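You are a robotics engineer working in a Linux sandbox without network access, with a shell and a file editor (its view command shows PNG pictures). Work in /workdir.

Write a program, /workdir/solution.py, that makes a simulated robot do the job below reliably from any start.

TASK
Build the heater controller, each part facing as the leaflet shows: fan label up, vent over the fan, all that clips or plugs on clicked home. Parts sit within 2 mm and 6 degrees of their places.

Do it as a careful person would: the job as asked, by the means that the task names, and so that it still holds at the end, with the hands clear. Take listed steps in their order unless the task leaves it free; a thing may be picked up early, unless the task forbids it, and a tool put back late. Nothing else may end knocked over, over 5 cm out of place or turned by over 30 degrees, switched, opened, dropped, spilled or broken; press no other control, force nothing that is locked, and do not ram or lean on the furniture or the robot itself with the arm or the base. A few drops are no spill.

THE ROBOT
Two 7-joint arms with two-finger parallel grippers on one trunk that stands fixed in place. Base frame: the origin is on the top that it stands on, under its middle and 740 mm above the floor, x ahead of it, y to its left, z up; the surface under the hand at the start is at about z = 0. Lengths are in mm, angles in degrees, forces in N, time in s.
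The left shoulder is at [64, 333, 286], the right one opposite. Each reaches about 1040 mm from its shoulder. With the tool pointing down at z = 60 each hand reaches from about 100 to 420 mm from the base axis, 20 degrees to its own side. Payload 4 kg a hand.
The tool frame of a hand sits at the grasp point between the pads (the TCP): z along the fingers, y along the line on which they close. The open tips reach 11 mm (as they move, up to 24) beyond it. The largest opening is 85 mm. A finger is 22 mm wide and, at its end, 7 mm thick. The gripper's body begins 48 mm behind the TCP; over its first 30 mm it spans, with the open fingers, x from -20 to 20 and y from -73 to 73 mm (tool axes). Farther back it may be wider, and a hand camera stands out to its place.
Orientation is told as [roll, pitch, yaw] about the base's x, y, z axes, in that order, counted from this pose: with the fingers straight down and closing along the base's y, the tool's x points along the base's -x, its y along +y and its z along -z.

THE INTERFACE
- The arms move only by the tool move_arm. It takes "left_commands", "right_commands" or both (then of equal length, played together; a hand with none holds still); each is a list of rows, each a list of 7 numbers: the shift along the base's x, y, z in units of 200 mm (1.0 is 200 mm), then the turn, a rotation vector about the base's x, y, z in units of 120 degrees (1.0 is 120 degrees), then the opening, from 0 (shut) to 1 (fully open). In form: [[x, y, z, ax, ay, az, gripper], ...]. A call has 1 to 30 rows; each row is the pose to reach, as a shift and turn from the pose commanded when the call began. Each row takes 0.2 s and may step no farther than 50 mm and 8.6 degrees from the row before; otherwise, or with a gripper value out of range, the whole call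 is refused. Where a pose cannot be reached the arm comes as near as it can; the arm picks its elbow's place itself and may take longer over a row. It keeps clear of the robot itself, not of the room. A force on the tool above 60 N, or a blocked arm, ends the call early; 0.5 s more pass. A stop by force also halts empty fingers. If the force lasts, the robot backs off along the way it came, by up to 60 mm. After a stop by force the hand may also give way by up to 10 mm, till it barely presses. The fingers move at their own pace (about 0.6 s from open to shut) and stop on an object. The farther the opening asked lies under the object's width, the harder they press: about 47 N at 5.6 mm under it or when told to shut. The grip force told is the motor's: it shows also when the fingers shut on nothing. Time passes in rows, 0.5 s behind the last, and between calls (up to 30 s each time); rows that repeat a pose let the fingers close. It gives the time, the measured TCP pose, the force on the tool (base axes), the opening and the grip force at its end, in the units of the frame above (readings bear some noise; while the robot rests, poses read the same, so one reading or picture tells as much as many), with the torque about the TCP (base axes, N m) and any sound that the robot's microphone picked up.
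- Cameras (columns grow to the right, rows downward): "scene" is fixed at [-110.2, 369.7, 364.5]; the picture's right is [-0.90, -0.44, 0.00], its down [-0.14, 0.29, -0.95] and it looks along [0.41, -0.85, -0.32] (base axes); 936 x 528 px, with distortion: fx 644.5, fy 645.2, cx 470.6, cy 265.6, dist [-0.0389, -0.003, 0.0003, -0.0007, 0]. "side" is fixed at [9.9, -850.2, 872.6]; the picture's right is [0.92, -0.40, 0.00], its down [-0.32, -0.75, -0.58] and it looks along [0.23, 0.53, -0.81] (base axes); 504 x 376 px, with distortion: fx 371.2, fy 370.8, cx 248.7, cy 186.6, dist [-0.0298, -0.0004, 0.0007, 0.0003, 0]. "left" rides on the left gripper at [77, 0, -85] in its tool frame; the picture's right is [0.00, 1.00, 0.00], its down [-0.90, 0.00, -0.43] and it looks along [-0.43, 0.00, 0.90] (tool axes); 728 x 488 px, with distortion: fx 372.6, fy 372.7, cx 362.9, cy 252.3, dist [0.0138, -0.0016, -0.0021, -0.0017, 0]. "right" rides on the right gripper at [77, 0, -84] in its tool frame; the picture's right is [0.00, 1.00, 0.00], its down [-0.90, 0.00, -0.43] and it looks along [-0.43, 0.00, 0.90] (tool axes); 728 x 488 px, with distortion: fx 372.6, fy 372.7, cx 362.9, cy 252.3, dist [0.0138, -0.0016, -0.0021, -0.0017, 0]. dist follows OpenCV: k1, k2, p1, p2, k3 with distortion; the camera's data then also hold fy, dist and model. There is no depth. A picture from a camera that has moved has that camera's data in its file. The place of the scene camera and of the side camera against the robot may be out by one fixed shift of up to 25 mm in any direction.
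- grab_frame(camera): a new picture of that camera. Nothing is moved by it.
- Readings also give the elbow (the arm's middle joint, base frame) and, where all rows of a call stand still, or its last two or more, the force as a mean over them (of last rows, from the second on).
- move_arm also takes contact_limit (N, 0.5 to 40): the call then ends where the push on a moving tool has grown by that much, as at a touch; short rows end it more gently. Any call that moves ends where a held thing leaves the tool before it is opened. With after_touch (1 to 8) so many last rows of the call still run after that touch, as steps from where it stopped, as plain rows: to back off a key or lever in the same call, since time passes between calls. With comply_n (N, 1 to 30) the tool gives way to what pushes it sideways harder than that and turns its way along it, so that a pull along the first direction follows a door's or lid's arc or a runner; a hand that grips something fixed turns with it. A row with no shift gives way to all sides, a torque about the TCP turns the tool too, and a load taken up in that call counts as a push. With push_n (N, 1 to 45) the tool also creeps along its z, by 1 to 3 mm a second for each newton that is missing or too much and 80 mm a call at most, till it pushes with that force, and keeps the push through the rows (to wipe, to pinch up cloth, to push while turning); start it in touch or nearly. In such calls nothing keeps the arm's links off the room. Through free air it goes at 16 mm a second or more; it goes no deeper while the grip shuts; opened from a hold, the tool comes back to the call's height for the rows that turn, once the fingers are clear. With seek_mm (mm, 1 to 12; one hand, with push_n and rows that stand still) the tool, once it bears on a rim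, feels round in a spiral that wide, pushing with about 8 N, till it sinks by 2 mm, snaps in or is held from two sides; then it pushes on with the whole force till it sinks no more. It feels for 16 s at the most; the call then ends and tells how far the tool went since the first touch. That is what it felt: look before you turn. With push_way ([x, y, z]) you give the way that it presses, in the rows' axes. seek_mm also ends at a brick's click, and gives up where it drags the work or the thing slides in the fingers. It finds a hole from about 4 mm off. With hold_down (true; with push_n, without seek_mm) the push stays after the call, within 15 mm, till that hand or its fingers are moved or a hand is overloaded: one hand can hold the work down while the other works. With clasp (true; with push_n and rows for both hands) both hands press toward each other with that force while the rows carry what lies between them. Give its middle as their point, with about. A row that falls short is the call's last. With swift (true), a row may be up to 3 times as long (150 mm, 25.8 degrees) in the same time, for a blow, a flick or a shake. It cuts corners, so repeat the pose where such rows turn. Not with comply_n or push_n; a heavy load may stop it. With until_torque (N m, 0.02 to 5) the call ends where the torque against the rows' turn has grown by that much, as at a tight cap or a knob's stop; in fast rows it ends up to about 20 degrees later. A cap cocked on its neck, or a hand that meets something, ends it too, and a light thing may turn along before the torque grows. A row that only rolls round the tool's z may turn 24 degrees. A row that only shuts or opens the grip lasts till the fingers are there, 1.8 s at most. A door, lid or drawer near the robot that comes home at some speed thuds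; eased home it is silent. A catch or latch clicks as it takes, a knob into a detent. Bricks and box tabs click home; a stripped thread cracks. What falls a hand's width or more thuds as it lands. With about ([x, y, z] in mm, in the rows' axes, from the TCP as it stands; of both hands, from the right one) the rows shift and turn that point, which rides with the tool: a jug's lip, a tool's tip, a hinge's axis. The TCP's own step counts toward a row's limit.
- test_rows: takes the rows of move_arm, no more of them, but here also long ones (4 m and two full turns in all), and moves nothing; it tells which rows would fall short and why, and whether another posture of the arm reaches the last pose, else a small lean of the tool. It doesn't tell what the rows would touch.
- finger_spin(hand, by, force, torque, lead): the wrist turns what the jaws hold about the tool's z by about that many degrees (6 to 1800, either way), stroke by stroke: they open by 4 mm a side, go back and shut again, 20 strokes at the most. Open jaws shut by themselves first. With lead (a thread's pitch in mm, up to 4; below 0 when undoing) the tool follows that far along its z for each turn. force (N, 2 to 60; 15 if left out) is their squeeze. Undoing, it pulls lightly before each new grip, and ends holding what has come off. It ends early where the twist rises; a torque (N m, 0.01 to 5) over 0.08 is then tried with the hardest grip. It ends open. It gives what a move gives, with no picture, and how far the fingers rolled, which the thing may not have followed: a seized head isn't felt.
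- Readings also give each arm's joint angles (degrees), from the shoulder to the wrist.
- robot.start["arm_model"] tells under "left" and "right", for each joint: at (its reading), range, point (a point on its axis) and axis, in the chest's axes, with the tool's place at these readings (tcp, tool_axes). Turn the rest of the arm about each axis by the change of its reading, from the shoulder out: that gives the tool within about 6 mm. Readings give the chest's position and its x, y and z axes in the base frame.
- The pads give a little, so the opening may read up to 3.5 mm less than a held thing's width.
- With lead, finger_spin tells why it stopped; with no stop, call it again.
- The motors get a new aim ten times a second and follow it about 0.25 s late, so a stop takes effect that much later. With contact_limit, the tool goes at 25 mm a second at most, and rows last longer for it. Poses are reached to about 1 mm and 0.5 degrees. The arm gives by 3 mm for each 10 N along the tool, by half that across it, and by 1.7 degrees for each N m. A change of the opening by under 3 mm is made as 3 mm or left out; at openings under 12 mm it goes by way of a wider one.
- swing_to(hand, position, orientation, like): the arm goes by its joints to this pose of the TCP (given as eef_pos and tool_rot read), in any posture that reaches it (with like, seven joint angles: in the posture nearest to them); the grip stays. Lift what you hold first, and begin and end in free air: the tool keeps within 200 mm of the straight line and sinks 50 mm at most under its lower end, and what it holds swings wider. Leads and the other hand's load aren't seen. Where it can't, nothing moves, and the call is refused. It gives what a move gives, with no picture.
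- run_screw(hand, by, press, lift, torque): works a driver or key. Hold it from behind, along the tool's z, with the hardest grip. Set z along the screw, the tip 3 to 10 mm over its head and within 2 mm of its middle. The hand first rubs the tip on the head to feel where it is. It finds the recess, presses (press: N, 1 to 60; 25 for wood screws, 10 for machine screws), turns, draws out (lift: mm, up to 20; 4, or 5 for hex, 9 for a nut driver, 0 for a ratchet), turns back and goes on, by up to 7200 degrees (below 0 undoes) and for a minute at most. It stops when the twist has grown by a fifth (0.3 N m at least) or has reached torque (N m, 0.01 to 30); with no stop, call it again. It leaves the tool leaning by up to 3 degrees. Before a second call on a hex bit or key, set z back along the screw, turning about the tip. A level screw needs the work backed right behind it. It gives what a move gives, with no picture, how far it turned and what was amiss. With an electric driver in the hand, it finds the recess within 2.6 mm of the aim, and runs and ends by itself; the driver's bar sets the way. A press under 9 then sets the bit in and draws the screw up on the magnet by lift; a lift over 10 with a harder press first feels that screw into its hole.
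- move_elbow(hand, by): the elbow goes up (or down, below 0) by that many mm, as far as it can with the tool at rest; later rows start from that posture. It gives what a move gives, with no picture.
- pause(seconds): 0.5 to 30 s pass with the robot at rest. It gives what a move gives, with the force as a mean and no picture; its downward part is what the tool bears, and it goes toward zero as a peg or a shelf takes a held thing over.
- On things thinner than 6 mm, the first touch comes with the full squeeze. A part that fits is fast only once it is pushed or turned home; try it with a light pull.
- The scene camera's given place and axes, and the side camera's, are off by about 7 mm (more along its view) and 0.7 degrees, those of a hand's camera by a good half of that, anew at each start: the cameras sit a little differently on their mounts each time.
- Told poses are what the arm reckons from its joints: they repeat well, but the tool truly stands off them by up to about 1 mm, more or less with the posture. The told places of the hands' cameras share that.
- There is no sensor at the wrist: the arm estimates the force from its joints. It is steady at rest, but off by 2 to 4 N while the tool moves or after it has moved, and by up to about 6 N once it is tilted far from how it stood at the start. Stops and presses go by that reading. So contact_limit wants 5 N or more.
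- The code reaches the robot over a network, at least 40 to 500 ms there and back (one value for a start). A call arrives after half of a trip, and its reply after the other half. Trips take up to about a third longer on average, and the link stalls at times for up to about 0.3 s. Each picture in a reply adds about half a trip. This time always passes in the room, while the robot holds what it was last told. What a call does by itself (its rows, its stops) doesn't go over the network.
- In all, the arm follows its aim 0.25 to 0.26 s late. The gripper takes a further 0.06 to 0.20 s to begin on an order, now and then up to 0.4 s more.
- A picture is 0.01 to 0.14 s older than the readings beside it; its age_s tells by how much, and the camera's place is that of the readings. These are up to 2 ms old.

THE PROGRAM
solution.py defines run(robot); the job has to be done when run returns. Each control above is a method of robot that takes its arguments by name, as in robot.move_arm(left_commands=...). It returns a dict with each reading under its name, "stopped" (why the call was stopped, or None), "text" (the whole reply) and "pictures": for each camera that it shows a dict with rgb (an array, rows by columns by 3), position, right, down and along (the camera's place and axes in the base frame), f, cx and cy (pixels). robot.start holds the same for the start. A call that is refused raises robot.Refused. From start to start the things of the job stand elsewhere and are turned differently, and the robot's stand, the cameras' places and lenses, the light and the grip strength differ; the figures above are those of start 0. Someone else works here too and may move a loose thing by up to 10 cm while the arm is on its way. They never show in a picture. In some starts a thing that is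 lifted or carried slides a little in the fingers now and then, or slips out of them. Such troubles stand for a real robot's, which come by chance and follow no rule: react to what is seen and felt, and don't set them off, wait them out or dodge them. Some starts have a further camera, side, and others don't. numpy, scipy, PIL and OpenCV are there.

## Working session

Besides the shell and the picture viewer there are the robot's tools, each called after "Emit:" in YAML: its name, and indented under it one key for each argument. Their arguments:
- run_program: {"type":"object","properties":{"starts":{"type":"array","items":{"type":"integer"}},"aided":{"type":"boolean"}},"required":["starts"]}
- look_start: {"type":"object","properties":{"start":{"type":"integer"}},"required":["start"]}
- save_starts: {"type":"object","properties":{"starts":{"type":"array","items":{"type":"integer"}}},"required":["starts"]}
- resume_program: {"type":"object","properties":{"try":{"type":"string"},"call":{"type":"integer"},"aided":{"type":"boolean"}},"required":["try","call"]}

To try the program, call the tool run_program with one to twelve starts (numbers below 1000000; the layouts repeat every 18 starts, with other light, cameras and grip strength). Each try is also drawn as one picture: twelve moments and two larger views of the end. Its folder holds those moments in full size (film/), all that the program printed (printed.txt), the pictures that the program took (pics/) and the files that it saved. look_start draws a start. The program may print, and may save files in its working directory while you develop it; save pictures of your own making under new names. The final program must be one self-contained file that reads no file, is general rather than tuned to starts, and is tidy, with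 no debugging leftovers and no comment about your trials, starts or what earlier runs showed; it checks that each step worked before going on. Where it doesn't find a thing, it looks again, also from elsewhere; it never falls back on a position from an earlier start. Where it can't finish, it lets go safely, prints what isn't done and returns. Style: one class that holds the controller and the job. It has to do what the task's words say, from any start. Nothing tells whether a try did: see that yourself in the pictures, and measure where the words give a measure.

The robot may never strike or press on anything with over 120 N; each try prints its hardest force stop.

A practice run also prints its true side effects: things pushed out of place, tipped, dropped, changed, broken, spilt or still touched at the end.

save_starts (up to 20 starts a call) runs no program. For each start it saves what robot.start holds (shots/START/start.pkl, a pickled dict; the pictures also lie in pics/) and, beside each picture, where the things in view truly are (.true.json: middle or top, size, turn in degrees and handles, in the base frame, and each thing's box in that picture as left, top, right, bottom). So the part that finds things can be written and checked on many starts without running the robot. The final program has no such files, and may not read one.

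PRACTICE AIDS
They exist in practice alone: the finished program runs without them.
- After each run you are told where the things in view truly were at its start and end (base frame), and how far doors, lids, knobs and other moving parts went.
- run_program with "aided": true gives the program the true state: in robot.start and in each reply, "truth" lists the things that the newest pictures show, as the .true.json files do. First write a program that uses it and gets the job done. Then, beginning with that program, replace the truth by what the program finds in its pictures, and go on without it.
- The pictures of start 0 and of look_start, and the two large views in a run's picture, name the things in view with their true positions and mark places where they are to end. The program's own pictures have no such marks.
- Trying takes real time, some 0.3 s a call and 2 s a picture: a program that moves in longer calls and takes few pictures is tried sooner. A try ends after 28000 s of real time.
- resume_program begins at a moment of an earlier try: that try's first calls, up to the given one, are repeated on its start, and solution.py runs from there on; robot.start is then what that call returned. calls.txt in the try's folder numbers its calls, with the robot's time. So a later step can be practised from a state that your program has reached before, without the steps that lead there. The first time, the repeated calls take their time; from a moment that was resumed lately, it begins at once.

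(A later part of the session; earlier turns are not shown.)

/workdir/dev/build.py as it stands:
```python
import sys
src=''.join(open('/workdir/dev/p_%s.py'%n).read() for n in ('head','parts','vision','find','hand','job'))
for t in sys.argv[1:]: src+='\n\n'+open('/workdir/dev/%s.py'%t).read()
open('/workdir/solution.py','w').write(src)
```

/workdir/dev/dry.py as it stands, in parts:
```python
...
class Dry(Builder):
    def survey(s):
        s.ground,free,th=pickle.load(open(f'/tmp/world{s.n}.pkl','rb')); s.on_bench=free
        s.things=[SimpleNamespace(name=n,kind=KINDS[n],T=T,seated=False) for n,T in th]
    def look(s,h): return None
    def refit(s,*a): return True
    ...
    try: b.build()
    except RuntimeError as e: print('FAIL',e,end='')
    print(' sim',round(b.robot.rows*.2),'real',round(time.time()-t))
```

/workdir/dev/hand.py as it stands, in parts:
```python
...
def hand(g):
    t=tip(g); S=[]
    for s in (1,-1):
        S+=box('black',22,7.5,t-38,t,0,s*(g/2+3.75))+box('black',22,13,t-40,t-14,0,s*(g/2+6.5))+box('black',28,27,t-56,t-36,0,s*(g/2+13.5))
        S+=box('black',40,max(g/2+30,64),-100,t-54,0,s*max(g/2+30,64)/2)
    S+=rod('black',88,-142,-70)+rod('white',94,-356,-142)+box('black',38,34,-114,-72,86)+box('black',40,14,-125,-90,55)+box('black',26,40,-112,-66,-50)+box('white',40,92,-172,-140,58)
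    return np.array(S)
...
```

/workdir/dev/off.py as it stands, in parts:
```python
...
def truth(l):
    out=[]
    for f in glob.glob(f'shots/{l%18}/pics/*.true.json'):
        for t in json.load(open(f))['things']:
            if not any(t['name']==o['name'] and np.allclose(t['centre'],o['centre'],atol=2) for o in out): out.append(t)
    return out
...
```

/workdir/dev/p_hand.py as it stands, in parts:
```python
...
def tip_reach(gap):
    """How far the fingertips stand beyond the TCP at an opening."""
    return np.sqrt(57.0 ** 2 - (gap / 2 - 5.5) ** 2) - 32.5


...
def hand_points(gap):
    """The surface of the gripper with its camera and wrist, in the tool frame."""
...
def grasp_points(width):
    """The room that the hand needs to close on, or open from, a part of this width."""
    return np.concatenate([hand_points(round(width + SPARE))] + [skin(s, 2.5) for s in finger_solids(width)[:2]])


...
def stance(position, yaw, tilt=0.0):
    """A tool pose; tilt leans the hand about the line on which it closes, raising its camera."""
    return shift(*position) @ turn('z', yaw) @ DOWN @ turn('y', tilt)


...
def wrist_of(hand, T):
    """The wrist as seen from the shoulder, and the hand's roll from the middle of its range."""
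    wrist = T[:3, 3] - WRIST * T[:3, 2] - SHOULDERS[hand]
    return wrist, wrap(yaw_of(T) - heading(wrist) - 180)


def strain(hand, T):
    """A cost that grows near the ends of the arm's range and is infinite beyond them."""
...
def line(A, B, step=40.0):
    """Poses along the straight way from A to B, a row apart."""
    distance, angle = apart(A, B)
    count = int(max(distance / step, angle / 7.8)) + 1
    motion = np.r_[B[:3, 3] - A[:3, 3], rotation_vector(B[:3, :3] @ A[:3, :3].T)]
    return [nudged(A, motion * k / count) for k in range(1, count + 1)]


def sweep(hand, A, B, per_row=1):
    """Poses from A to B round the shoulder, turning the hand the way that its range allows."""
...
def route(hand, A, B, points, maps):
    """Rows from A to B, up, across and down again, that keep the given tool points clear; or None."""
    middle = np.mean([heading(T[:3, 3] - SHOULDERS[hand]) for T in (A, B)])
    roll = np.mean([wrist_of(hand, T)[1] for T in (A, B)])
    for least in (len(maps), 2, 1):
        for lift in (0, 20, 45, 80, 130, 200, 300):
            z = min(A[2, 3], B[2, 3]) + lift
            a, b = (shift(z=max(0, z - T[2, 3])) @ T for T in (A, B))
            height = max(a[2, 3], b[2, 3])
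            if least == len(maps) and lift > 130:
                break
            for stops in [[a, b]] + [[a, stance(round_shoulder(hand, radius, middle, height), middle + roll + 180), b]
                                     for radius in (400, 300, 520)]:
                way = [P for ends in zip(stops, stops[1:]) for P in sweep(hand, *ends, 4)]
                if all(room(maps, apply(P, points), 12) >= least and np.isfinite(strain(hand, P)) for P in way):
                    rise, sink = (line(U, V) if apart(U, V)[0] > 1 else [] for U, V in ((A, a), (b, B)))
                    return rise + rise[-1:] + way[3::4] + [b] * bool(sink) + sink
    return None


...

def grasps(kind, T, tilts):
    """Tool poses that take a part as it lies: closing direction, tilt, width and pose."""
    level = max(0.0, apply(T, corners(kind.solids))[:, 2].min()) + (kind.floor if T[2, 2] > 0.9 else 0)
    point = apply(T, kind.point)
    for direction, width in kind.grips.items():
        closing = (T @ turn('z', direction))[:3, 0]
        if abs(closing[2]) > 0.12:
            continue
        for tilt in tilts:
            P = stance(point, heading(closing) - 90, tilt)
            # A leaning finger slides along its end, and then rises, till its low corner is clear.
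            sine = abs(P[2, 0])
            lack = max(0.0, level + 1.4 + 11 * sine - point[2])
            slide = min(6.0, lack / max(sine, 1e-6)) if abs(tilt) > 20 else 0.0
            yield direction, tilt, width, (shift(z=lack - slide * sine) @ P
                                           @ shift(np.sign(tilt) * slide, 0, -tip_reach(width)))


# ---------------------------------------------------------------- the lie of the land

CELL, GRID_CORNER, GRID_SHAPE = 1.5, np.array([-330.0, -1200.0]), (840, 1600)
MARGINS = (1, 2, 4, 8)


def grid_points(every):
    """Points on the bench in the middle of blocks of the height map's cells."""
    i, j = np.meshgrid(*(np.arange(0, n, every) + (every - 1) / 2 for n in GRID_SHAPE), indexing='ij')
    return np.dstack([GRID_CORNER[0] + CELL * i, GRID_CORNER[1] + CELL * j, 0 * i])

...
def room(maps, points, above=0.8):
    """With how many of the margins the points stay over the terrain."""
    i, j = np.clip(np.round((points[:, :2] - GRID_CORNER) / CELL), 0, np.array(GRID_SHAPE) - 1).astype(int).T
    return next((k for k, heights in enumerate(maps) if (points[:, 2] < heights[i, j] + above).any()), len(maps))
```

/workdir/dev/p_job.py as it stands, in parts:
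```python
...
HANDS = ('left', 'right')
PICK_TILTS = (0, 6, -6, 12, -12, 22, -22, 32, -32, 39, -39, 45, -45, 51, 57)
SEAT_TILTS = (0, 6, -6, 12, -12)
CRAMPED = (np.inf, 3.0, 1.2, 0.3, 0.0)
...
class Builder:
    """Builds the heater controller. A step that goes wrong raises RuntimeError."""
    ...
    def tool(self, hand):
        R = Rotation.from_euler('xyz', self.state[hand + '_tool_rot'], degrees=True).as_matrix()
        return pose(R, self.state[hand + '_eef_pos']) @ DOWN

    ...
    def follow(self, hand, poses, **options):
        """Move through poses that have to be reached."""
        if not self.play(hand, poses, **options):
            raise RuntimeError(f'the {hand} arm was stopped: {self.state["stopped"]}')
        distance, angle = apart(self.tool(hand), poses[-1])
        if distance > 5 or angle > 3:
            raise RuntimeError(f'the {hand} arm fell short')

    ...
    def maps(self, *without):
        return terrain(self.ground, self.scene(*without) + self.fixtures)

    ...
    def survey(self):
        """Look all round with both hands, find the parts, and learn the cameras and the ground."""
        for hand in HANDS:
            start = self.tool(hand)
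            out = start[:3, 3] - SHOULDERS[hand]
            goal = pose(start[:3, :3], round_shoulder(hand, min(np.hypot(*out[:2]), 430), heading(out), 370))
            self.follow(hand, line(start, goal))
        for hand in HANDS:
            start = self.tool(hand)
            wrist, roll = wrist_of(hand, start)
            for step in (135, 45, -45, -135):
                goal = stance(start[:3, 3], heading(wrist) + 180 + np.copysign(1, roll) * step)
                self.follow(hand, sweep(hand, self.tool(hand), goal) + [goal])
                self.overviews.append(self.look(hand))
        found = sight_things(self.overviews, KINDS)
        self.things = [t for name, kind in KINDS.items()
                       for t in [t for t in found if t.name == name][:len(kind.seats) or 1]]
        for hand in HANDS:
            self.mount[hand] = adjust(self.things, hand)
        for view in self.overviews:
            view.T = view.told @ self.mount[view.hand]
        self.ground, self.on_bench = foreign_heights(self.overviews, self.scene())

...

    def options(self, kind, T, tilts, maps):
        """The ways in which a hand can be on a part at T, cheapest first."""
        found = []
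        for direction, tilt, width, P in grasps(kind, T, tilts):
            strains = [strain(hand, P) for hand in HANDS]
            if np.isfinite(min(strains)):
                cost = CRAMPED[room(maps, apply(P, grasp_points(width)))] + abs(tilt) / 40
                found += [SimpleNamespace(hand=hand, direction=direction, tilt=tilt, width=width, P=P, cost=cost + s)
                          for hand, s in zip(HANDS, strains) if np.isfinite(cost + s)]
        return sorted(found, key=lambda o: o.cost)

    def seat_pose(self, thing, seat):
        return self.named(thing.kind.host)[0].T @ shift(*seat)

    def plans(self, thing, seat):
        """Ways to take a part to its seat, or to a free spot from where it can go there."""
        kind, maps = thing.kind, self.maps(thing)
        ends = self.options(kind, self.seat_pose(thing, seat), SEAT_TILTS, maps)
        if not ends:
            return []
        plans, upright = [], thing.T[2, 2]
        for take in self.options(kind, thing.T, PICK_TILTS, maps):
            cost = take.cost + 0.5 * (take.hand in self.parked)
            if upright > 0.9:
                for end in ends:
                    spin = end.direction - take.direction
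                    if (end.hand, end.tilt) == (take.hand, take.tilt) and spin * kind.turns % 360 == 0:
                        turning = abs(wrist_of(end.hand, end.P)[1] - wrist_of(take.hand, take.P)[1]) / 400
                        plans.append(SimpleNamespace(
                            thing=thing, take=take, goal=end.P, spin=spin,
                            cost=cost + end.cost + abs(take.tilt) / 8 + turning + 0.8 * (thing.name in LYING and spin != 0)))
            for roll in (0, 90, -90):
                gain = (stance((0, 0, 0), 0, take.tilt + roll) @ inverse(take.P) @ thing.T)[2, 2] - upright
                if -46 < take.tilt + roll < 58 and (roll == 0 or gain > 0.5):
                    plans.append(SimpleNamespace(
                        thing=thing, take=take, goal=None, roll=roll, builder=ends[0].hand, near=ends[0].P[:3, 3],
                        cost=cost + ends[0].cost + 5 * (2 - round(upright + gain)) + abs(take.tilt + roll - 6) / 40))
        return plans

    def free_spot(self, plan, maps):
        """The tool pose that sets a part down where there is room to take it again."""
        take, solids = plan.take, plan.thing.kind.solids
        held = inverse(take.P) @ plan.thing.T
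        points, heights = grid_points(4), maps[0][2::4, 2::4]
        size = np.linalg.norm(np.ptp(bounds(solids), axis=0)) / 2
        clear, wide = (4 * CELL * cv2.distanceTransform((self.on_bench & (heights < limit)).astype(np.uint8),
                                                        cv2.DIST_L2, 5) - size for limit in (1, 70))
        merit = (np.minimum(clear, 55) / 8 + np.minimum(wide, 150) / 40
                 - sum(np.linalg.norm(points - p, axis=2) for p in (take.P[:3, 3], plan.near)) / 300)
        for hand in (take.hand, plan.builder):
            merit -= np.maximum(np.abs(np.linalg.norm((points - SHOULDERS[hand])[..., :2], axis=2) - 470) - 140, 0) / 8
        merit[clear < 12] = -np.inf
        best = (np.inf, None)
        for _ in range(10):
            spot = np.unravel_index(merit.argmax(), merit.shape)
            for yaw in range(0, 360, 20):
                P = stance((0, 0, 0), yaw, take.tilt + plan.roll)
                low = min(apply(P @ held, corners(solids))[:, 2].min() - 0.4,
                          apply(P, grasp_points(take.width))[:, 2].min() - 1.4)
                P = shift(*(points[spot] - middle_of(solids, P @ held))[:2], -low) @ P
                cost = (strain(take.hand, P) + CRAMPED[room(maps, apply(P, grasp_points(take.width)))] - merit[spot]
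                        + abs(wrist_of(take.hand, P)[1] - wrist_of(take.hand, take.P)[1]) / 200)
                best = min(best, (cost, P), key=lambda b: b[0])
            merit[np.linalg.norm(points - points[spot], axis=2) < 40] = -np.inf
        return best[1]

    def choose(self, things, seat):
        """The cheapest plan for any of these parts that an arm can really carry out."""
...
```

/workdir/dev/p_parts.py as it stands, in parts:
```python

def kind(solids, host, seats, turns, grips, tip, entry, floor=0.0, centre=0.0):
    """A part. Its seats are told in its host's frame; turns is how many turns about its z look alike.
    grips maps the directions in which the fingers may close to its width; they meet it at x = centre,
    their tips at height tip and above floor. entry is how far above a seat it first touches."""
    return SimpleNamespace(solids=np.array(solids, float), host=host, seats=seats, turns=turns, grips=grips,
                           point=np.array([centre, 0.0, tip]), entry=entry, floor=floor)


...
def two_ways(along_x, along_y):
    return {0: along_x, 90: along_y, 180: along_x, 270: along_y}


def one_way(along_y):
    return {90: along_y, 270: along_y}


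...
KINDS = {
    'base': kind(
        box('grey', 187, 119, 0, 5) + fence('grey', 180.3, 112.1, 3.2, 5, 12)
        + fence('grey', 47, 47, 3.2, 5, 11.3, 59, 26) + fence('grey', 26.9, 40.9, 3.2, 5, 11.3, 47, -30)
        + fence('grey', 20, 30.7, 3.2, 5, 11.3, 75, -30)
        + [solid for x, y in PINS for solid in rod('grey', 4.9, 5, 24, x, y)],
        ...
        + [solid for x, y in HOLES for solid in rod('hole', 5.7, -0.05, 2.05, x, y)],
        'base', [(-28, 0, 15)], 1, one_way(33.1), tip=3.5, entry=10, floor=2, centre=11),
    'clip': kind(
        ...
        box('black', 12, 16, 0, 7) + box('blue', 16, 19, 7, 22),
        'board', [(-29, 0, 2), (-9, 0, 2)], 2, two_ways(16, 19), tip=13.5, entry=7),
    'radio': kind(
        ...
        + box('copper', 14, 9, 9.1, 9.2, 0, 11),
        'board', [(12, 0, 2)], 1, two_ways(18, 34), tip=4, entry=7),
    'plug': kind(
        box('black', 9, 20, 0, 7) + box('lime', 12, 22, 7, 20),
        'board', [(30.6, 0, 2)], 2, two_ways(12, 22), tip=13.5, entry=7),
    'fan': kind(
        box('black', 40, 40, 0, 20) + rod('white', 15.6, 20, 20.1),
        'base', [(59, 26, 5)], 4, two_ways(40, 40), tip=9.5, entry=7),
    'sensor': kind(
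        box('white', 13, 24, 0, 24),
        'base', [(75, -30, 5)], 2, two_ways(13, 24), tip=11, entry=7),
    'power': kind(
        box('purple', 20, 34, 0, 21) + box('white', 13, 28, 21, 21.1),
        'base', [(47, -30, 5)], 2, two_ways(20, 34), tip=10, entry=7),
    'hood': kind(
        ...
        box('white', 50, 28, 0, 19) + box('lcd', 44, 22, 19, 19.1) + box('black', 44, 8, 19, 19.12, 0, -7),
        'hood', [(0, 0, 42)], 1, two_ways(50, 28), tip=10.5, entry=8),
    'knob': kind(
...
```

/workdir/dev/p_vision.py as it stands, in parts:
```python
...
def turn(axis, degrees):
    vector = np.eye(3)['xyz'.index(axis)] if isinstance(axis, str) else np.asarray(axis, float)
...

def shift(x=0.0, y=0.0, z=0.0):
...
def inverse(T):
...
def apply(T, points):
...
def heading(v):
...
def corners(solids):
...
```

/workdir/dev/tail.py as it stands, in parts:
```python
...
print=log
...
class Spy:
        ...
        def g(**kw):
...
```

```bash
cd /workdir && python3 - <<'EOF'
s=open('dev/p_parts.py').read()
s=s.replace("floor=0.0, centre=0.0)","floor=0.0, centre=(0, 0))").replace("np.array([centre, 0.0, tip])","np.array([*centre, tip], float)").replace("centre=11","centre=(11, 0)").replace("1, two_ways(18, 34), tip=4, entry=7)","1, one_way(18), tip=10.5, entry=7, floor=9.1, centre=(0, -5))").replace("they meet it at x = centre,","they meet it at centre,")
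open('dev/p_parts.py','w').write(s)
s=open('dev/dry.py').read()
s=s.replace("except RuntimeError as e: print('FAIL',e,end='')","""except RuntimeError as e:
        print('FAIL',e); things,seat=b.last; th=things[0]
        ends=b.options(th.kind,b.seat_pose(th,seat),SEAT_TILTS,b.maps(th)); print('  seat',b.seat_pose(th,seat)[:3,3],[(o.hand[0],o.direction,o.tilt,round(o.cost,1)) for o in ends[:6]])
        for th in things: print('  ',th.T[:3,3],round(heading(th.T[:3,2])),[(o.hand[0],o.direction,o.tilt,round(o.cost,1)) for o in b.options(th.kind,th.T,PICK_TILTS,b.maps(th)) if th.T[2,2]>.9 or abs(o.tilt)>35][:8])
        for p in sorted((p for t in things for p in b.plans(t,seat)),key=lambda p:p.cost)[:3]:
            h=p.take.hand; m=b.maps(p.thing); g=p.goal if p.goal is not None else b.free_spot(p,m)
            print('  ',h,p.take.tilt,getattr(p,'roll',None),g is not None and g[:3,3],'way',route(h,b.tool(h),shift(z=45)@p.take.P,hand_points(20),b.maps()) is not None, 'carry',g is not None and route(h,shift(z=20)@p.take.P,shift(z=30)@g,hand_points(20),m) is not None,b.tool(h)[:3,3],strain(h,b.tool(h)),strain(h,shift(z=45)@p.take.P))""")
s=s.replace("    def look(s,h)","    def choose(s,*a): s.last=a; return super().choose(*a)\n    def look(s,h)")
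open('dev/dry.py','w').write(s)
EOF
(python3 dev/dry.py 0 2 >/tmp/d1 2>&1 & python3 dev/dry.py 3 12 > /tmp/d2 2>&1; wait); cat /tmp/d1 /tmp/d2 | sed 's/np.float64//g'
```

```text
0: spa:r(1) spa:l(2) spa:l12(6) spa:l12(5) boa:r(1) cli:r(1) cli:l(2) cli:r(2) cli:r-32>0(8) cli:r(2) rel:r>0(11) rel:r>0(10) rel:r>0(10) rel:r>0(10) rel:r>0(10) FAIL too many tries
  seat [ 325.3 -335.2   17. ] [('r', 0, 0, (0.0)), ('r', 270, 0, (0.1)), ('r', 90, 0, (0.1)), ('r', 0, -6, (0.2)), ('l', 270, 6, (0.2)), ('r', 270, -6, (0.2))]
   [ 200.1 -313.3    8. ] -148 [('r', 270, -39, (1.0)), ('l', 90, 39, (1.1)), ('l', 270, -39, (1.1)), ('r', 270, -45, (1.1)), ('l', 270, -45, (1.2)), ('l', 90, 45, (1.2)), ('l', 90, 51, (1.4)), ('l', 90, 57, (1.5))]
   [286.2 -92.6   8. ] 100 [('l', 270, -39, (1.0)), ('l', 270, 39, (1.3)), ('r', 90, 51, (1.4)), ('r', 90, 57, (1.5)), ('r', 90, 45, (1.8)), ('r', 270, -39, (1.9)), ('r', 90, 39, (1.9)), ('r', 270, 39, (2.1))]
   right 0 0 [283.8 -79.3  32.8] way True carry True [283.8 -79.3  77.8] 0.05750662048186124 0.05750662048186124
   right 6 0 [284.3 -81.8  32.6] way True carry True [283.8 -79.3  77.8] 0.05750662048186124 0.06304104300326502
   right 0 0 [283.8 -79.3  32.8] way True carry True [283.8 -79.3  77.8] 0.05750662048186124 0.1424933795181387
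 sim 220 real 6
2: spa:r(1) spa:r(1) FAIL no way to take it there
  seat [209.5  85.6   5. ] [('r', 105, 0, (1.2)), ('r', 90, 0, (1.2)), ('r', 75, 0, (1.2)), ('l', 285, 0, (1.3)), ('l', 270, 0, (1.3)), ('l', 75, 0, (1.3))]
   [611.8 257.8   0.1] 0 [('l', 255, 0, (0.0)), ('l', 270, 0, (0.0)), ('l', 240, 0, (0.0)), ('l', 285, 0, (0.0)), ('l', 225, 0, (0.0)), ('l', 300, 0, (0.0)), ('l', 210, 0, (0.1)), ('l', 315, 0, (0.1))]
   left 0 None [209.5  85.6  33. ] way False carry True [390.1 378.9 328.9] inf 0.074987177335558
   left 0 None [209.5  85.6  33. ] way False carry True [390.1 378.9 328.9] inf 0.05832051066889133
   left 0 None [209.5  85.6  33. ] way False carry True [390.1 378.9 328.9] inf 0.04165384400222466
 sim 27 real 24
3: spa:r(3) spa:r(3) FAIL no way to take it there
  seat [168.3 147.    5. ] [('r', 285, 0, (1.2)), ('r', 270, 0, (1.2)), ('r', 255, 0, (1.2)), ('r', 285, -6, (1.4)), ('r', 285, 6, (1.4)), ('r', 270, -6, (1.4))]
   [468.1 346.7   0.1] 0 [('l', 285, 0, (0.0)), ('l', 300, 0, (0.0)), ('l', 210, 0, (0.1)), ('l', 195, 0, (0.1)), ('l', 15, 0, (0.1)), ('l', 30, 0, (0.1)), ('l', 45, 0, (0.1)), ('l', 285, -6, (0.2))]
   [210.6 483.6   0.1] 0 [('l', 315, -12, (0.3)), ('l', 330, -12, (0.3)), ('l', 300, -12, (0.3)), ('l', 345, -12, (0.3)), ('l', 0, -12, (0.5)), ('l', 315, -22, (0.6)), ('l', 330, -22, (0.6)), ('l', 300, -22, (0.6))]
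   left -12 None [167.1 142.1  32.6] way False carry True [438.  400.7 269.3] inf 0.012901397452513758
   left -12 None [167.1 142.1  32.6] way False carry True [438.  400.7 269.3] inf 0.000281998569918945
   left -12 None [167.1 142.1  32.6] way False carry True [438.  400.7 269.3] inf 0.012334968902487541
 sim 25 real 21
12: spa:r(1) spa:r6(2) spa:r(1) spa:l(2) boa:r(1) cli:r(1) cli:r(1) cli:r(1) cli:r(1) rel:r-39>90(7) rel:r(0) rel:r>0(13) rel:r>0(13) rel:r>0(13) rel:r>0(13) rel:r>0(13) FAIL too many tries
  seat [201.7  42.6  17. ] [('l', 270, 0, (3.0)), ('r', 90, 0, (3.0)), ('l', 270, -6, (3.2)), ('r', 90, 6, (3.2)), ('l', 270, -12, (3.3)), ('r', 90, 12, (3.3))]
   [323.8  -4.8   8. ] 40 [('l', 270, -39, (1.0)), ('l', 90, 39, (1.1)), ('l', 270, 39, (1.1)), ('l', 90, 45, (1.3)), ('l', 90, 51, (1.4)), ('l', 90, 57, (1.6)), ('l', 270, -45, (4.2))]
   right 0 0 [334.2   3.9  32.8] way True carry True [334.2   3.9  77.8] 0.011785531987826768 0.011785531987826768
   right 6 0 [332.2   2.2  32.6] way True carry True [334.2   3.9  77.8] 0.011785531987826768 0.012813710378764288
   right -6 0 [336.1   5.5  32.6] way True carry True [334.2   3.9  77.8] 0.011785531987826768 0.010908598960685115
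 sim 200 real 5
```

```bash
cd /workdir && python3 - <<'EOF'
s=open('dev/p_hand.py').read()
old=s[s.index("def grasps("):s.index("# ---------------------------------------------------------------- the lie")]
new='''def grasps(kind, T, tilts):
    """Tool poses that take a part as it lies, each with its closing direction, tilt and offset."""
    level = max(0.0, apply(T, corners(kind.solids))[:, 2].min()) + (kind.floor if T[2, 2] > 0.9 else 0)
    point = apply(T, kind.point)
    for direction, width in kind.grips.items():
        closing = (T @ turn('z', direction))[:3, 0]
        if abs(closing[2]) > 0.12:
            continue
        for tilt in tilts:
            P = stance(point, heading(closing) - 90, tilt)
            # A leaning finger slides along its end, and then rises, till its low corner is clear.
            sine = P[2, 0]
            slide = np.clip((level + 1.4 - point[2]) / abs(sine) + 11, 0, 6) * np.sign(tilt) if abs(tilt) > 20 else 0
            for offset in (0, 3.5, -3.5) if abs(tilt) < 20 and kind.turns == 2 else (0,):
                lack = max(0.0, level + 1.4 + 11 * abs(sine) - (slide + offset) * sine - point[2])
                yield SimpleNamespace(direction=direction, tilt=tilt, offset=offset, width=width,
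                                      P=shift(z=lack) @ P @ shift(slide + offset, 0, -tip_reach(width)))


def rolls(take, T):
    """By how much the hand may roll a part before setting it down, and how upright it is then."""
    for roll in (0, 90, -90):
        upright = round((stance((0, 0, 0), 0, take.tilt + roll) @ inverse(take.P) @ T)[2, 2])
        if -46 < take.tilt + roll < 58 and (roll == 0 or upright > T[2, 2] + 0.5):
            yield roll, upright


'''
s=s.replace(old,new)
s=s.replace("if all(room(maps, apply(P, points), 12) >= least and np.isfinite(strain(hand, P)) for P in way):",
"if all(room(maps, apply(P, points), 12) >= least and np.isfinite(strain(hand, P)) for P in way[2:]):")
open('dev/p_hand.py','w').write(s)
s=open('dev/p_job.py').read()
s=s.replace('''        for direction, tilt, width, P in grasps(kind, T, tilts):
            strains = [strain(hand, P) for hand in HANDS]
            if np.isfinite(min(strains)):
                cost = CRAMPED[room(maps, apply(P, grasp_points(width)))] + abs(tilt) / 40
                found += [SimpleNamespace(hand=hand, direction=direction, tilt=tilt, width=width, P=P, cost=cost + s)
                          for hand, s in zip(HANDS, strains) if np.isfinite(cost + s)]
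''','''        for grasp in grasps(kind, T, tilts):
            strains = [strain(hand, grasp.P) for hand in HANDS]
            if np.isfinite(min(strains)):
                cost = (CRAMPED[room(maps, apply(grasp.P, grasp_points(grasp.width)))]
                        + abs(grasp.tilt) / 40 + abs(grasp.offset) / 10)
                found += [SimpleNamespace(hand=hand, cost=cost + s, **vars(grasp))
                          for hand, s in zip(HANDS, strains) if np.isfinite(cost + s)]
''')
s=s.replace("if (end.hand, end.tilt) == (take.hand, take.tilt) and spin * kind.turns % 360 == 0:","""if ((end.hand, end.tilt, end.offset) == (take.hand, take.tilt, take.offset)
                            and spin * kind.turns % 360 == 0):""")
s=s.replace('''            for roll in (0, 90, -90):
                gain = (stance((0, 0, 0), 0, take.tilt + roll) @ inverse(take.P) @ thing.T)[2, 2] - upright
                if -46 < take.tilt + roll < 58 and (roll == 0 or gain > 0.5):
                    plans.append(SimpleNamespace(
                        thing=thing, take=take, goal=None, roll=roll, builder=ends[0].hand, near=ends[0].P[:3, 3],
                        cost=cost + ends[0].cost + 5 * (2 - round(upright + gain)) + abs(take.tilt + roll - 6) / 40))
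''','''            for roll, upright in rolls(take, thing.T):
                plans.append(SimpleNamespace(
                    thing=thing, take=take, goal=None, roll=roll, builder=ends[0].hand, near=ends[0].P[:3, 3],
                    cost=cost + ends[0].cost + 5 * (2 - upright) + abs(take.tilt + roll - 6) / 40))
''').replace("plans, upright = [], thing.T[2, 2]","plans = []").replace("if upright > 0.9:","if thing.T[2, 2] > 0.9:")
s=s.replace('''                best = min(best, (cost, P), key=lambda b: b[0])
''','''                if cost < best[0] and (P @ held)[2, 2] < 0.9:
                    cost += min((o.cost for o in self.options(plan.thing.kind, P @ held, (-39, 51), maps)
                                 if any(roll for roll, _ in rolls(o, P @ held))), default=np.inf)
                best = min(best, (cost, P), key=lambda b: b[0])
''')
s=s.replace('''            wrist, roll = wrist_of(hand, start)
            for step in (135, 45, -45, -135):
                goal = stance(start[:3, 3], heading(wrist) + 180 + np.copysign(1, roll) * step)
                self.follow(hand, sweep(hand, self.tool(hand), goal) + [goal])
''','''            side = np.copysign(1, self.state[hand + '_joint angles'][6] * (1 if hand == 'right' else -1))
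            for roll in (135, 45, -45, -135):
                goal = stance(start[:3, 3], heading(wrist_of(hand, start)[0]) + 180 + side * roll)
                self.follow(hand, line(self.tool(hand), goal) + [goal])
''')
open('dev/p_job.py','w').write(s)
s=open('dev/dry.py').read()
s=s.replace("s.on_bench=free","s.on_bench=free\n        for h in HANDS: T=s.tool(h); s.follow(h,line(T,stance(T[:3,3],heading(wrist_of(h,T)[0])+300)))")
open('dev/dry.py','w').write(s)
EOF
(python3 dev/dry.py 0 1 2 3 4 >/tmp/d1 2>&1 & python3 dev/dry.py 6 8 10 12 14 > /tmp/d2 2>&1; wait); cat /tmp/d1 /tmp/d2| sed 's/np.float64//g'
```

```text
0: spa:r(1) spa:l(2) spa:l12(6) spa:l12(5) boa:r(1) cli:r(1) cli:l(2) cli:r(2) cli:r-32>0(8) cli:r(2) rel:r>0(11) rel:r-39>90(7) rel:r(0) rel:l>0(12) rel:l-39>90(9) rel:r(3) rad:r(3) plu:r-45>90(9) plu:r(2) fan:r(0) sen:r-22>0(6) sen:r(0) pow:r(1) hoo:r(0) dis:r(0) kno:r-6(1) kno:r-12(3)  sim 429 real 9
1: spa:r6(2) spa:r(4) spa:r-6(3) spa:r-12(5) boa:r-6(2) cli:r(1) cli:r(2) cli:r-12(3) cli:r-12(3) rel:r-45>90(7) rel:r(0) rel:r>0(12) rel:r-39>90(9) rel:r-6(3) rad:l>0(11) rad:r(6) plu:l-45>90(10) plu:r12(5) fan:r-6(4) sen:r-12(5) FAIL no way to take it there
  seat [ 212.  -426.4    5. ] []
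   [ 119.  -705.1    0. ] 0 [('r', 90, 0, (0.0)), ('r', 0, 0, (0.1)), ('r', 180, 0, (0.1)), ('r', 90, -6, (0.2)), ('r', 90, 6, (0.2)), ('r', 0, -6, (0.2)), ('r', 180, -6, (0.2)), ('r', 0, 6, (0.3))]
 sim 327 real 8
2: spa:r(1) spa:r(1) spa:l(2) FAIL no way to take it there
Traceback (most recent call last):
  File "/workdir/dev/dry.py", line 30, in <module>
    try: b.build()
         ~~~~~~~^^
  File "<string>", line 1178, in build
  File "<string>", line 1165, in fit
  File "/workdir/dev/dry.py", line 20, in choose
    def choose(s,*a): s.last=a; return super().choose(*a)
                                       ~~~~~~~~~~~~~~^^^^
  File "<string>", line 1100, in choose
RuntimeError: no way to take it there

During handling of the above exception, another exception occurred:

Traceback (most recent call last):
  File "/workdir/dev/dry.py", line 32, in <module>
    print('FAIL',e); things,seat=b.last; th=things[0]
                                            ~~~~~~^^^
IndexError: list index out of range
6: spa:r(1) spa:l6(3) spa:r-12(6) spa:r-32>0(8) spa:r(2) boa:r(0) cli:r(1) cli:r-6(2) cli:r(1) cli:r-6(3) rel:l51>-90(9) rel:r(1) rel:r57>-90(11) rel:r(2) rad:r-12(4) plu:r-39>90(9) plu:r(3) fan:r(0) sen:r(0) pow:r(1) hoo:r(0) dis:r(1) kno:r6(2) kno:l12>0(7) kno:r(1)  sim 424 real 11
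8: spa:r(1) spa:l(2) spa:l(1) spa:l(1) boa:r(0) cli:l(2) cli:l(1) cli:l(1) cli:l(1) rel:l-45>90(7) rel:r(0) rel:l-39>90(8) rel:r(2) rad:r(3) plu:r45>-90(9) plu:r(3) fan:r(0) sen:r(0) pow:r(0) hoo:r(1) dis:l(1) kno:r(0) kno:r(0)  sim 339 real 32
10: spa:l12(4) spa:r-12(4) spa:l(2) spa:l(2) boa:r(1) cli:r-6(2) cli:r(1) cli:l(2) cli:l12(4) rel:l45>-90(7) rel:r(1) rel:r-45>90(9) rel:r(2) rad:r51>0(9) rad:r(1) plu:r45>-90(9) plu:r(2) fan:r-32>0(7) fan:l(1) sen:r(1) pow:r(0) hoo:r(1) dis:r(1) kno:r(1) kno:r-12(4)  sim 439 real 8
12: spa:r(1) spa:r6(2) spa:r(1) spa:l(2) boa:r(1) cli:r(1) cli:r(1) cli:r(1) cli:r(1) rel:r-39>90(7) rel:r(0) rel:r>0(12) rel:r-45>90(9) rel:r(2) rad:r(3) plu:l-39>90(10) plu:l(2) fan:l6(2) sen:l(1) pow:l22>0(7) pow:l(0) hoo:r(1) dis:r(0) kno:r(0) kno:r-12(4)  sim 357 real 7
14: spa:r(3) spa:l6(5) spa:r-12(6) spa:l12>0(7) spa:r(2) boa:r(0) cli:r(1) cli:r-6(2) cli:r(1) cli:r-12(5) rel:l-45>90(8) rel:r(1) rel:r>0(12) rel:r-39>90(9) rel:r(2) rad:l-12>0(10) rad:r(4) plu:l45>-90(10) plu:r(3) fan:r(0) sen:r(0) pow:r(3) hoo:r(1) dis:r(0) kno:r-6(1) kno:r(0)  sim 482 real 9
```

```bash
cd /workdir && python3 - <<'EOF'
s=open('dev/p_parts.py').read()
s=s.replace("two_ways(16, 19), tip=13.5, entry=7)","two_ways(16, 19), tip=13, entry=7, floor=11.6)").replace("two_ways(12, 22), tip=13.5, entry=7)","two_ways(12, 22), tip=13, entry=7, floor=11.6)")
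s=s.replace("tip=9.5, entry=7)","tip=9.5, entry=7, floor=7)").replace("tip=11, entry=7)","tip=11, entry=7, floor=7)").replace("tip=10, entry=7)","tip=10, entry=7, floor=7)").replace("tip=10.5, entry=8)","tip=10.5, entry=8, floor=8)")
open('dev/p_parts.py','w').write(s)
s=open('dev/p_job.py').read()
s=s.replace("PICK_TILTS = (0, 6, -6, 12, -12, 22, -22, 32, -32, 39, -39, 45, -45, 51, 57)\nSEAT_TILTS = (0, 6, -6, 12, -12)","SEAT_TILTS = (0, 6, -6, 12, -12, 18, -18, 25, -25, 32, -32)\nPICK_TILTS = SEAT_TILTS + (39, -39, 45, -45, 51, 57)")
open('dev/p_job.py','w').write(s)
EOF
cat > /tmp/t10.py <<'EOF'
exec(open('dev/off.py').read()); exec(open('dev/p_job.py').read())
for l in range(18):
    t=[t for t in truth(l) if t['name']=='controller base'][0]
    b=Builder(SimpleNamespace(start=None)); b.ground=np.zeros(GRID_SHAPE,np.float32)
    b.things=[SimpleNamespace(name='base',kind=KINDS['base'],T=shift(*t['centre'][:2])@turn('z',t['yaw']))]
    print(l,t['centre'][:2],t['yaw'],end=' ')
    for name,k in KINDS.items():
        for seat in k.seats:
            th=SimpleNamespace(name=name,kind=k); th.T=b.seat_pose(th,seat)
            o=b.options(k,th.T,SEAT_TILTS,b.maps()); b.things.append(th)
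            if not o: print(name[:3],'NONE',end=' ')
            elif o[0].cost>2.5 or abs(o[0].tilt)>6: print(f'{name[:3]}:{o[0].hand[0]}{o[0].tilt}({o[0].cost:.1f})',end=' ')
    print()
EOF
python3 /tmp/t10.py
```

```text
0 [325.0, -390.0] -90.0 rel:r-18(1.2) rad:l25(1.9) plu:r-18(0.8) 
1 [268.0, -426.0] -148.0 spa:r-25(1.8) spa:r-12(1.5) spa:r-18(1.7) boa:r-12(0.3) cli:r-12(1.6) cli:r-12(1.5) rad:r-25(1.9) plu:r-25(1.9) fan:r-18(0.5) sen:r-18(0.6) pow:r-25(1.4) kno:r-18(0.8) 
2 [207.0, 114.0] -139.0 rel:r12(1.0) plu:r18(0.8) 
3 [179.0, 121.0] 61.0 spa:r-12(1.5) spa:r-12(1.5) rad:r-18(1.7) plu:r-18(0.8) 
4 [325.0, -290.0] -90.0 rad:l25(1.9) plu:r-18(0.8) 
5 [353.0, -479.0] -85.0 spa:r-12(1.6) rad:r0(3.1) plu:r-18(0.8) 
6 [324.0, -412.0] -90.0 spa:l25(1.9) plu:r-18(0.8) 
7 [275.0, 60.0] -90.0 rel:l-18(1.1) rad:r-25(1.8) plu:l-18(0.8) 
8 [328.0, 135.0] -134.0 plu:r18(0.8) 
9 [285.0, -441.0] -84.0 spa:r-18(1.7) spa:l25(1.8) spa:r-12(1.5) boa:r-12(0.4) cli:r-12(1.5) cli:r-18(1.7) rel:l12(0.3) rel:l25(1.8) rad:r-12(1.6) plu:r-18(0.8) kno:r-12(0.6) 
10 [323.0, -330.0] 88.0 spa:l18(1.7) rad:r-25(1.9) plu:l18(0.8) 
11 [325.0, -390.0] -90.0 rel:r-18(1.2) rad:l25(1.9) plu:r-18(0.8) 
12 [205.0, 6.0] -86.0 rad:r-25(1.8) plu:l-18(0.8) 
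13 [235.0, -423.0] -93.0 spa:l25(1.8) spa:r-12(1.5) spa:l18(1.7) boa:l12(0.3) cli:l12(1.6) cli:r-12(1.5) cli:r-25(1.9) rel:l25(1.8) rad:l25(1.8) plu:r-25(1.0) sen:r-12(0.3) pow:r-18(0.8) hoo:r-12(0.3) dis:r-12(0.3) kno:r-12(0.6) 
14 [333.0, -422.0] -85.0 spa:r-18(1.7) rad:r0(3.1) plu:r-18(0.8) 
15 [299.0, -466.0] -89.0 spa:r-18(1.7) cli:r-12(1.5) plu:r-18(0.8) 
16 [330.0, 38.0] -90.0 plu:l-18(0.8) 
17 [308.0, 131.0] -135.0 plu:r18(0.8) 
```

```bash
cd /workdir && python3 - <<'EOF'
s=open('dev/p_job.py').read()
s=s.replace("def options(self, kind, T, tilts, maps):","def options(self, kind, T, tilts, maps, caution=1.0):").replace("cost = (CRAMPED[room(maps, apply(grasp.P","cost = (caution * CRAMPED[room(maps, apply(grasp.P").replace("SEAT_TILTS, maps)\n","SEAT_TILTS, maps, 0.35)\n")
open('dev/p_job.py','w').write(s)
EOF
python3 dev/build.py tail x1
```

```text
(no output)
```

Emit:
run_program:
  starts: [0,8]

```text
start 0: the program ran to its end; ended at 131 s after 125 calls; force stops 0; side effects: none; picture: runs/007_start0/film.png
truly, at the start (base frame, mm): controller base middle [325.0, -390.0, 13.0], turned -90.0 degrees; controller board middle [357.0, -176.0, 17.0], turned -94.0 degrees; cooling fan middle [287.0, -604.0, 10.0], turned 165.0 degrees; power module middle [398.0, -587.0, 11.0], turned 98.0 degrees; humidity sensor middle [200.0, -419.0, 12.0], turned 145.0 degrees; board spacer middle [180.0, -357.0, 5.0], turned -125.0 degrees; board spacer middle [241.0, -295.0, 5.0], turned 35.0 degrees; board spacer middle [442.0, -153.0, 5.0], turned 76.0 degrees; board spacer middle [237.0, -369.0, 5.0], turned -38.0 degrees; board clip middle [105.0, -433.0, 6.0], turned 68.0 degrees; board clip middle [174.0, -30.0, 6.0], turned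 100.0 degrees; board clip middle [231.0, -215.0, 6.0], turned -161.0 degrees; board clip middle [448.0, -340.0, 6.0], turned -82.0 degrees; relay middle [190.0, -317.0, 8.0], turned 30.0 degrees; relay middle [410.0, -396.0, 8.0], turned -135.0 degrees; radio module middle [425.0, -93.0, 9.0], turned 17.0 degrees
truly, at the end (base frame, mm): controller base middle [325.0, -390.0, 13.0], turned -90.0 degrees; controller board middle [357.0, -176.0, 17.0], turned -94.0 degrees; cooling fan middle [287.0, -604.0, 10.0], turned 165.0 degrees; power module middle [398.0, -587.0, 11.0], turned 98.0 degrees; humidity sensor middle [200.0, -419.0, 12.0], turned 145.0 degrees; board spacer middle [180.0, -357.0, 5.0], turned -125.0 degrees; board spacer middle [241.0, -295.0, 5.0], turned 35.0 degrees; board spacer middle [346.0, -318.0, 10.0], turned 62.0 degrees; board spacer middle [237.0, -369.0, 5.0], turned -38.0 degrees; board clip middle [105.0, -433.0, 6.0], turned 68.0 degrees; board clip middle [174.0, -30.0, 6.0], turned 100.0 degrees; board clip middle [231.0, -215.0, 6.0], turned -161.0 degrees; board clip middle [448.0, -340.0, 6.0], turned -82.0 degrees; relay middle [190.0, -317.0, 8.0], turned 30.0 degrees; relay middle [410.0, -396.0, 8.0], turned -135.0 degrees; radio module middle [425.0, -93.0, 9.0], turned 17.0 degrees

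start 8: the program ran to its end; ended at 98 s after 69 calls; force stops 0; side effects: none; picture: runs/007_start8/film.png
truly, at the start (base frame, mm): controller base middle [328.0, 135.0, 13.0], turned -134.0 degrees; controller board middle [477.0, 230.0, 17.0], turned -135.0 degrees; cooling fan middle [107.0, 86.0, 10.0], turned 98.0 degrees; power module middle [167.0, 142.0, 11.0], turned -151.0 degrees; humidity sensor middle [154.0, 208.0, 12.0], turned 147.0 degrees; board spacer middle [562.0, 334.0, 5.0], turned 11.0 degrees; board spacer middle [561.0, 404.0, 5.0], turned 75.0 degrees; board spacer middle [365.0, 390.0, 5.0], turned 68.0 degrees; board spacer middle [193.0, 301.0, 5.0], turned 88.0 degrees; board clip middle [499.0, 394.0, 6.0], turned 53.0 degrees; board clip middle [375.0, 355.0, 6.0], turned -146.0 degrees; board clip middle [492.0, 517.0, 6.0], turned 158.0 degrees; board clip middle [445.0, 342.0, 6.0], turned 158.0 degrees; relay middle [223.0, 392.0, 8.0], turned -132.0 degrees; relay middle [430.0, 276.0, 8.0], turned 143.0 degrees; radio module middle [197.0, 240.0, 9.0], turned -84.0 degrees
truly, at the end (base frame, mm): controller base middle [329.0, 135.0, 13.0], turned -134.0 degrees; controller board middle [477.0, 230.0, 17.0], turned -135.0 degrees; cooling fan middle [107.0, 86.0, 10.0], turned 98.0 degrees; power module middle [167.0, 142.0, 11.0], turned -151.0 degrees; humidity sensor middle [154.0, 208.0, 12.0], turned 147.0 degrees; board spacer middle [562.0, 334.0, 5.0], turned 11.0 degrees; board spacer middle [561.0, 404.0, 5.0], turned 75.0 degrees; board spacer middle [365.0, 390.0, 5.0], turned 68.0 degrees; board spacer middle [395.0, 173.0, 10.0], turned 65.0 degrees; board clip middle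 [499.0, 394.0, 6.0], turned 53.0 degrees; board clip middle [375.0, 355.0, 6.0], turned -146.0 degrees; board clip middle [492.0, 517.0, 6.0], turned 158.0 degrees; board clip middle [445.0, 342.0, 6.0], turned 158.0 degrees; relay middle [223.0, 392.0, 8.0], turned -132.0 degrees; relay middle [430.0, 276.0, 8.0], turned 143.0 degrees; radio module middle [197.0, 240.0, 9.0], turned -84.0 degrees
```

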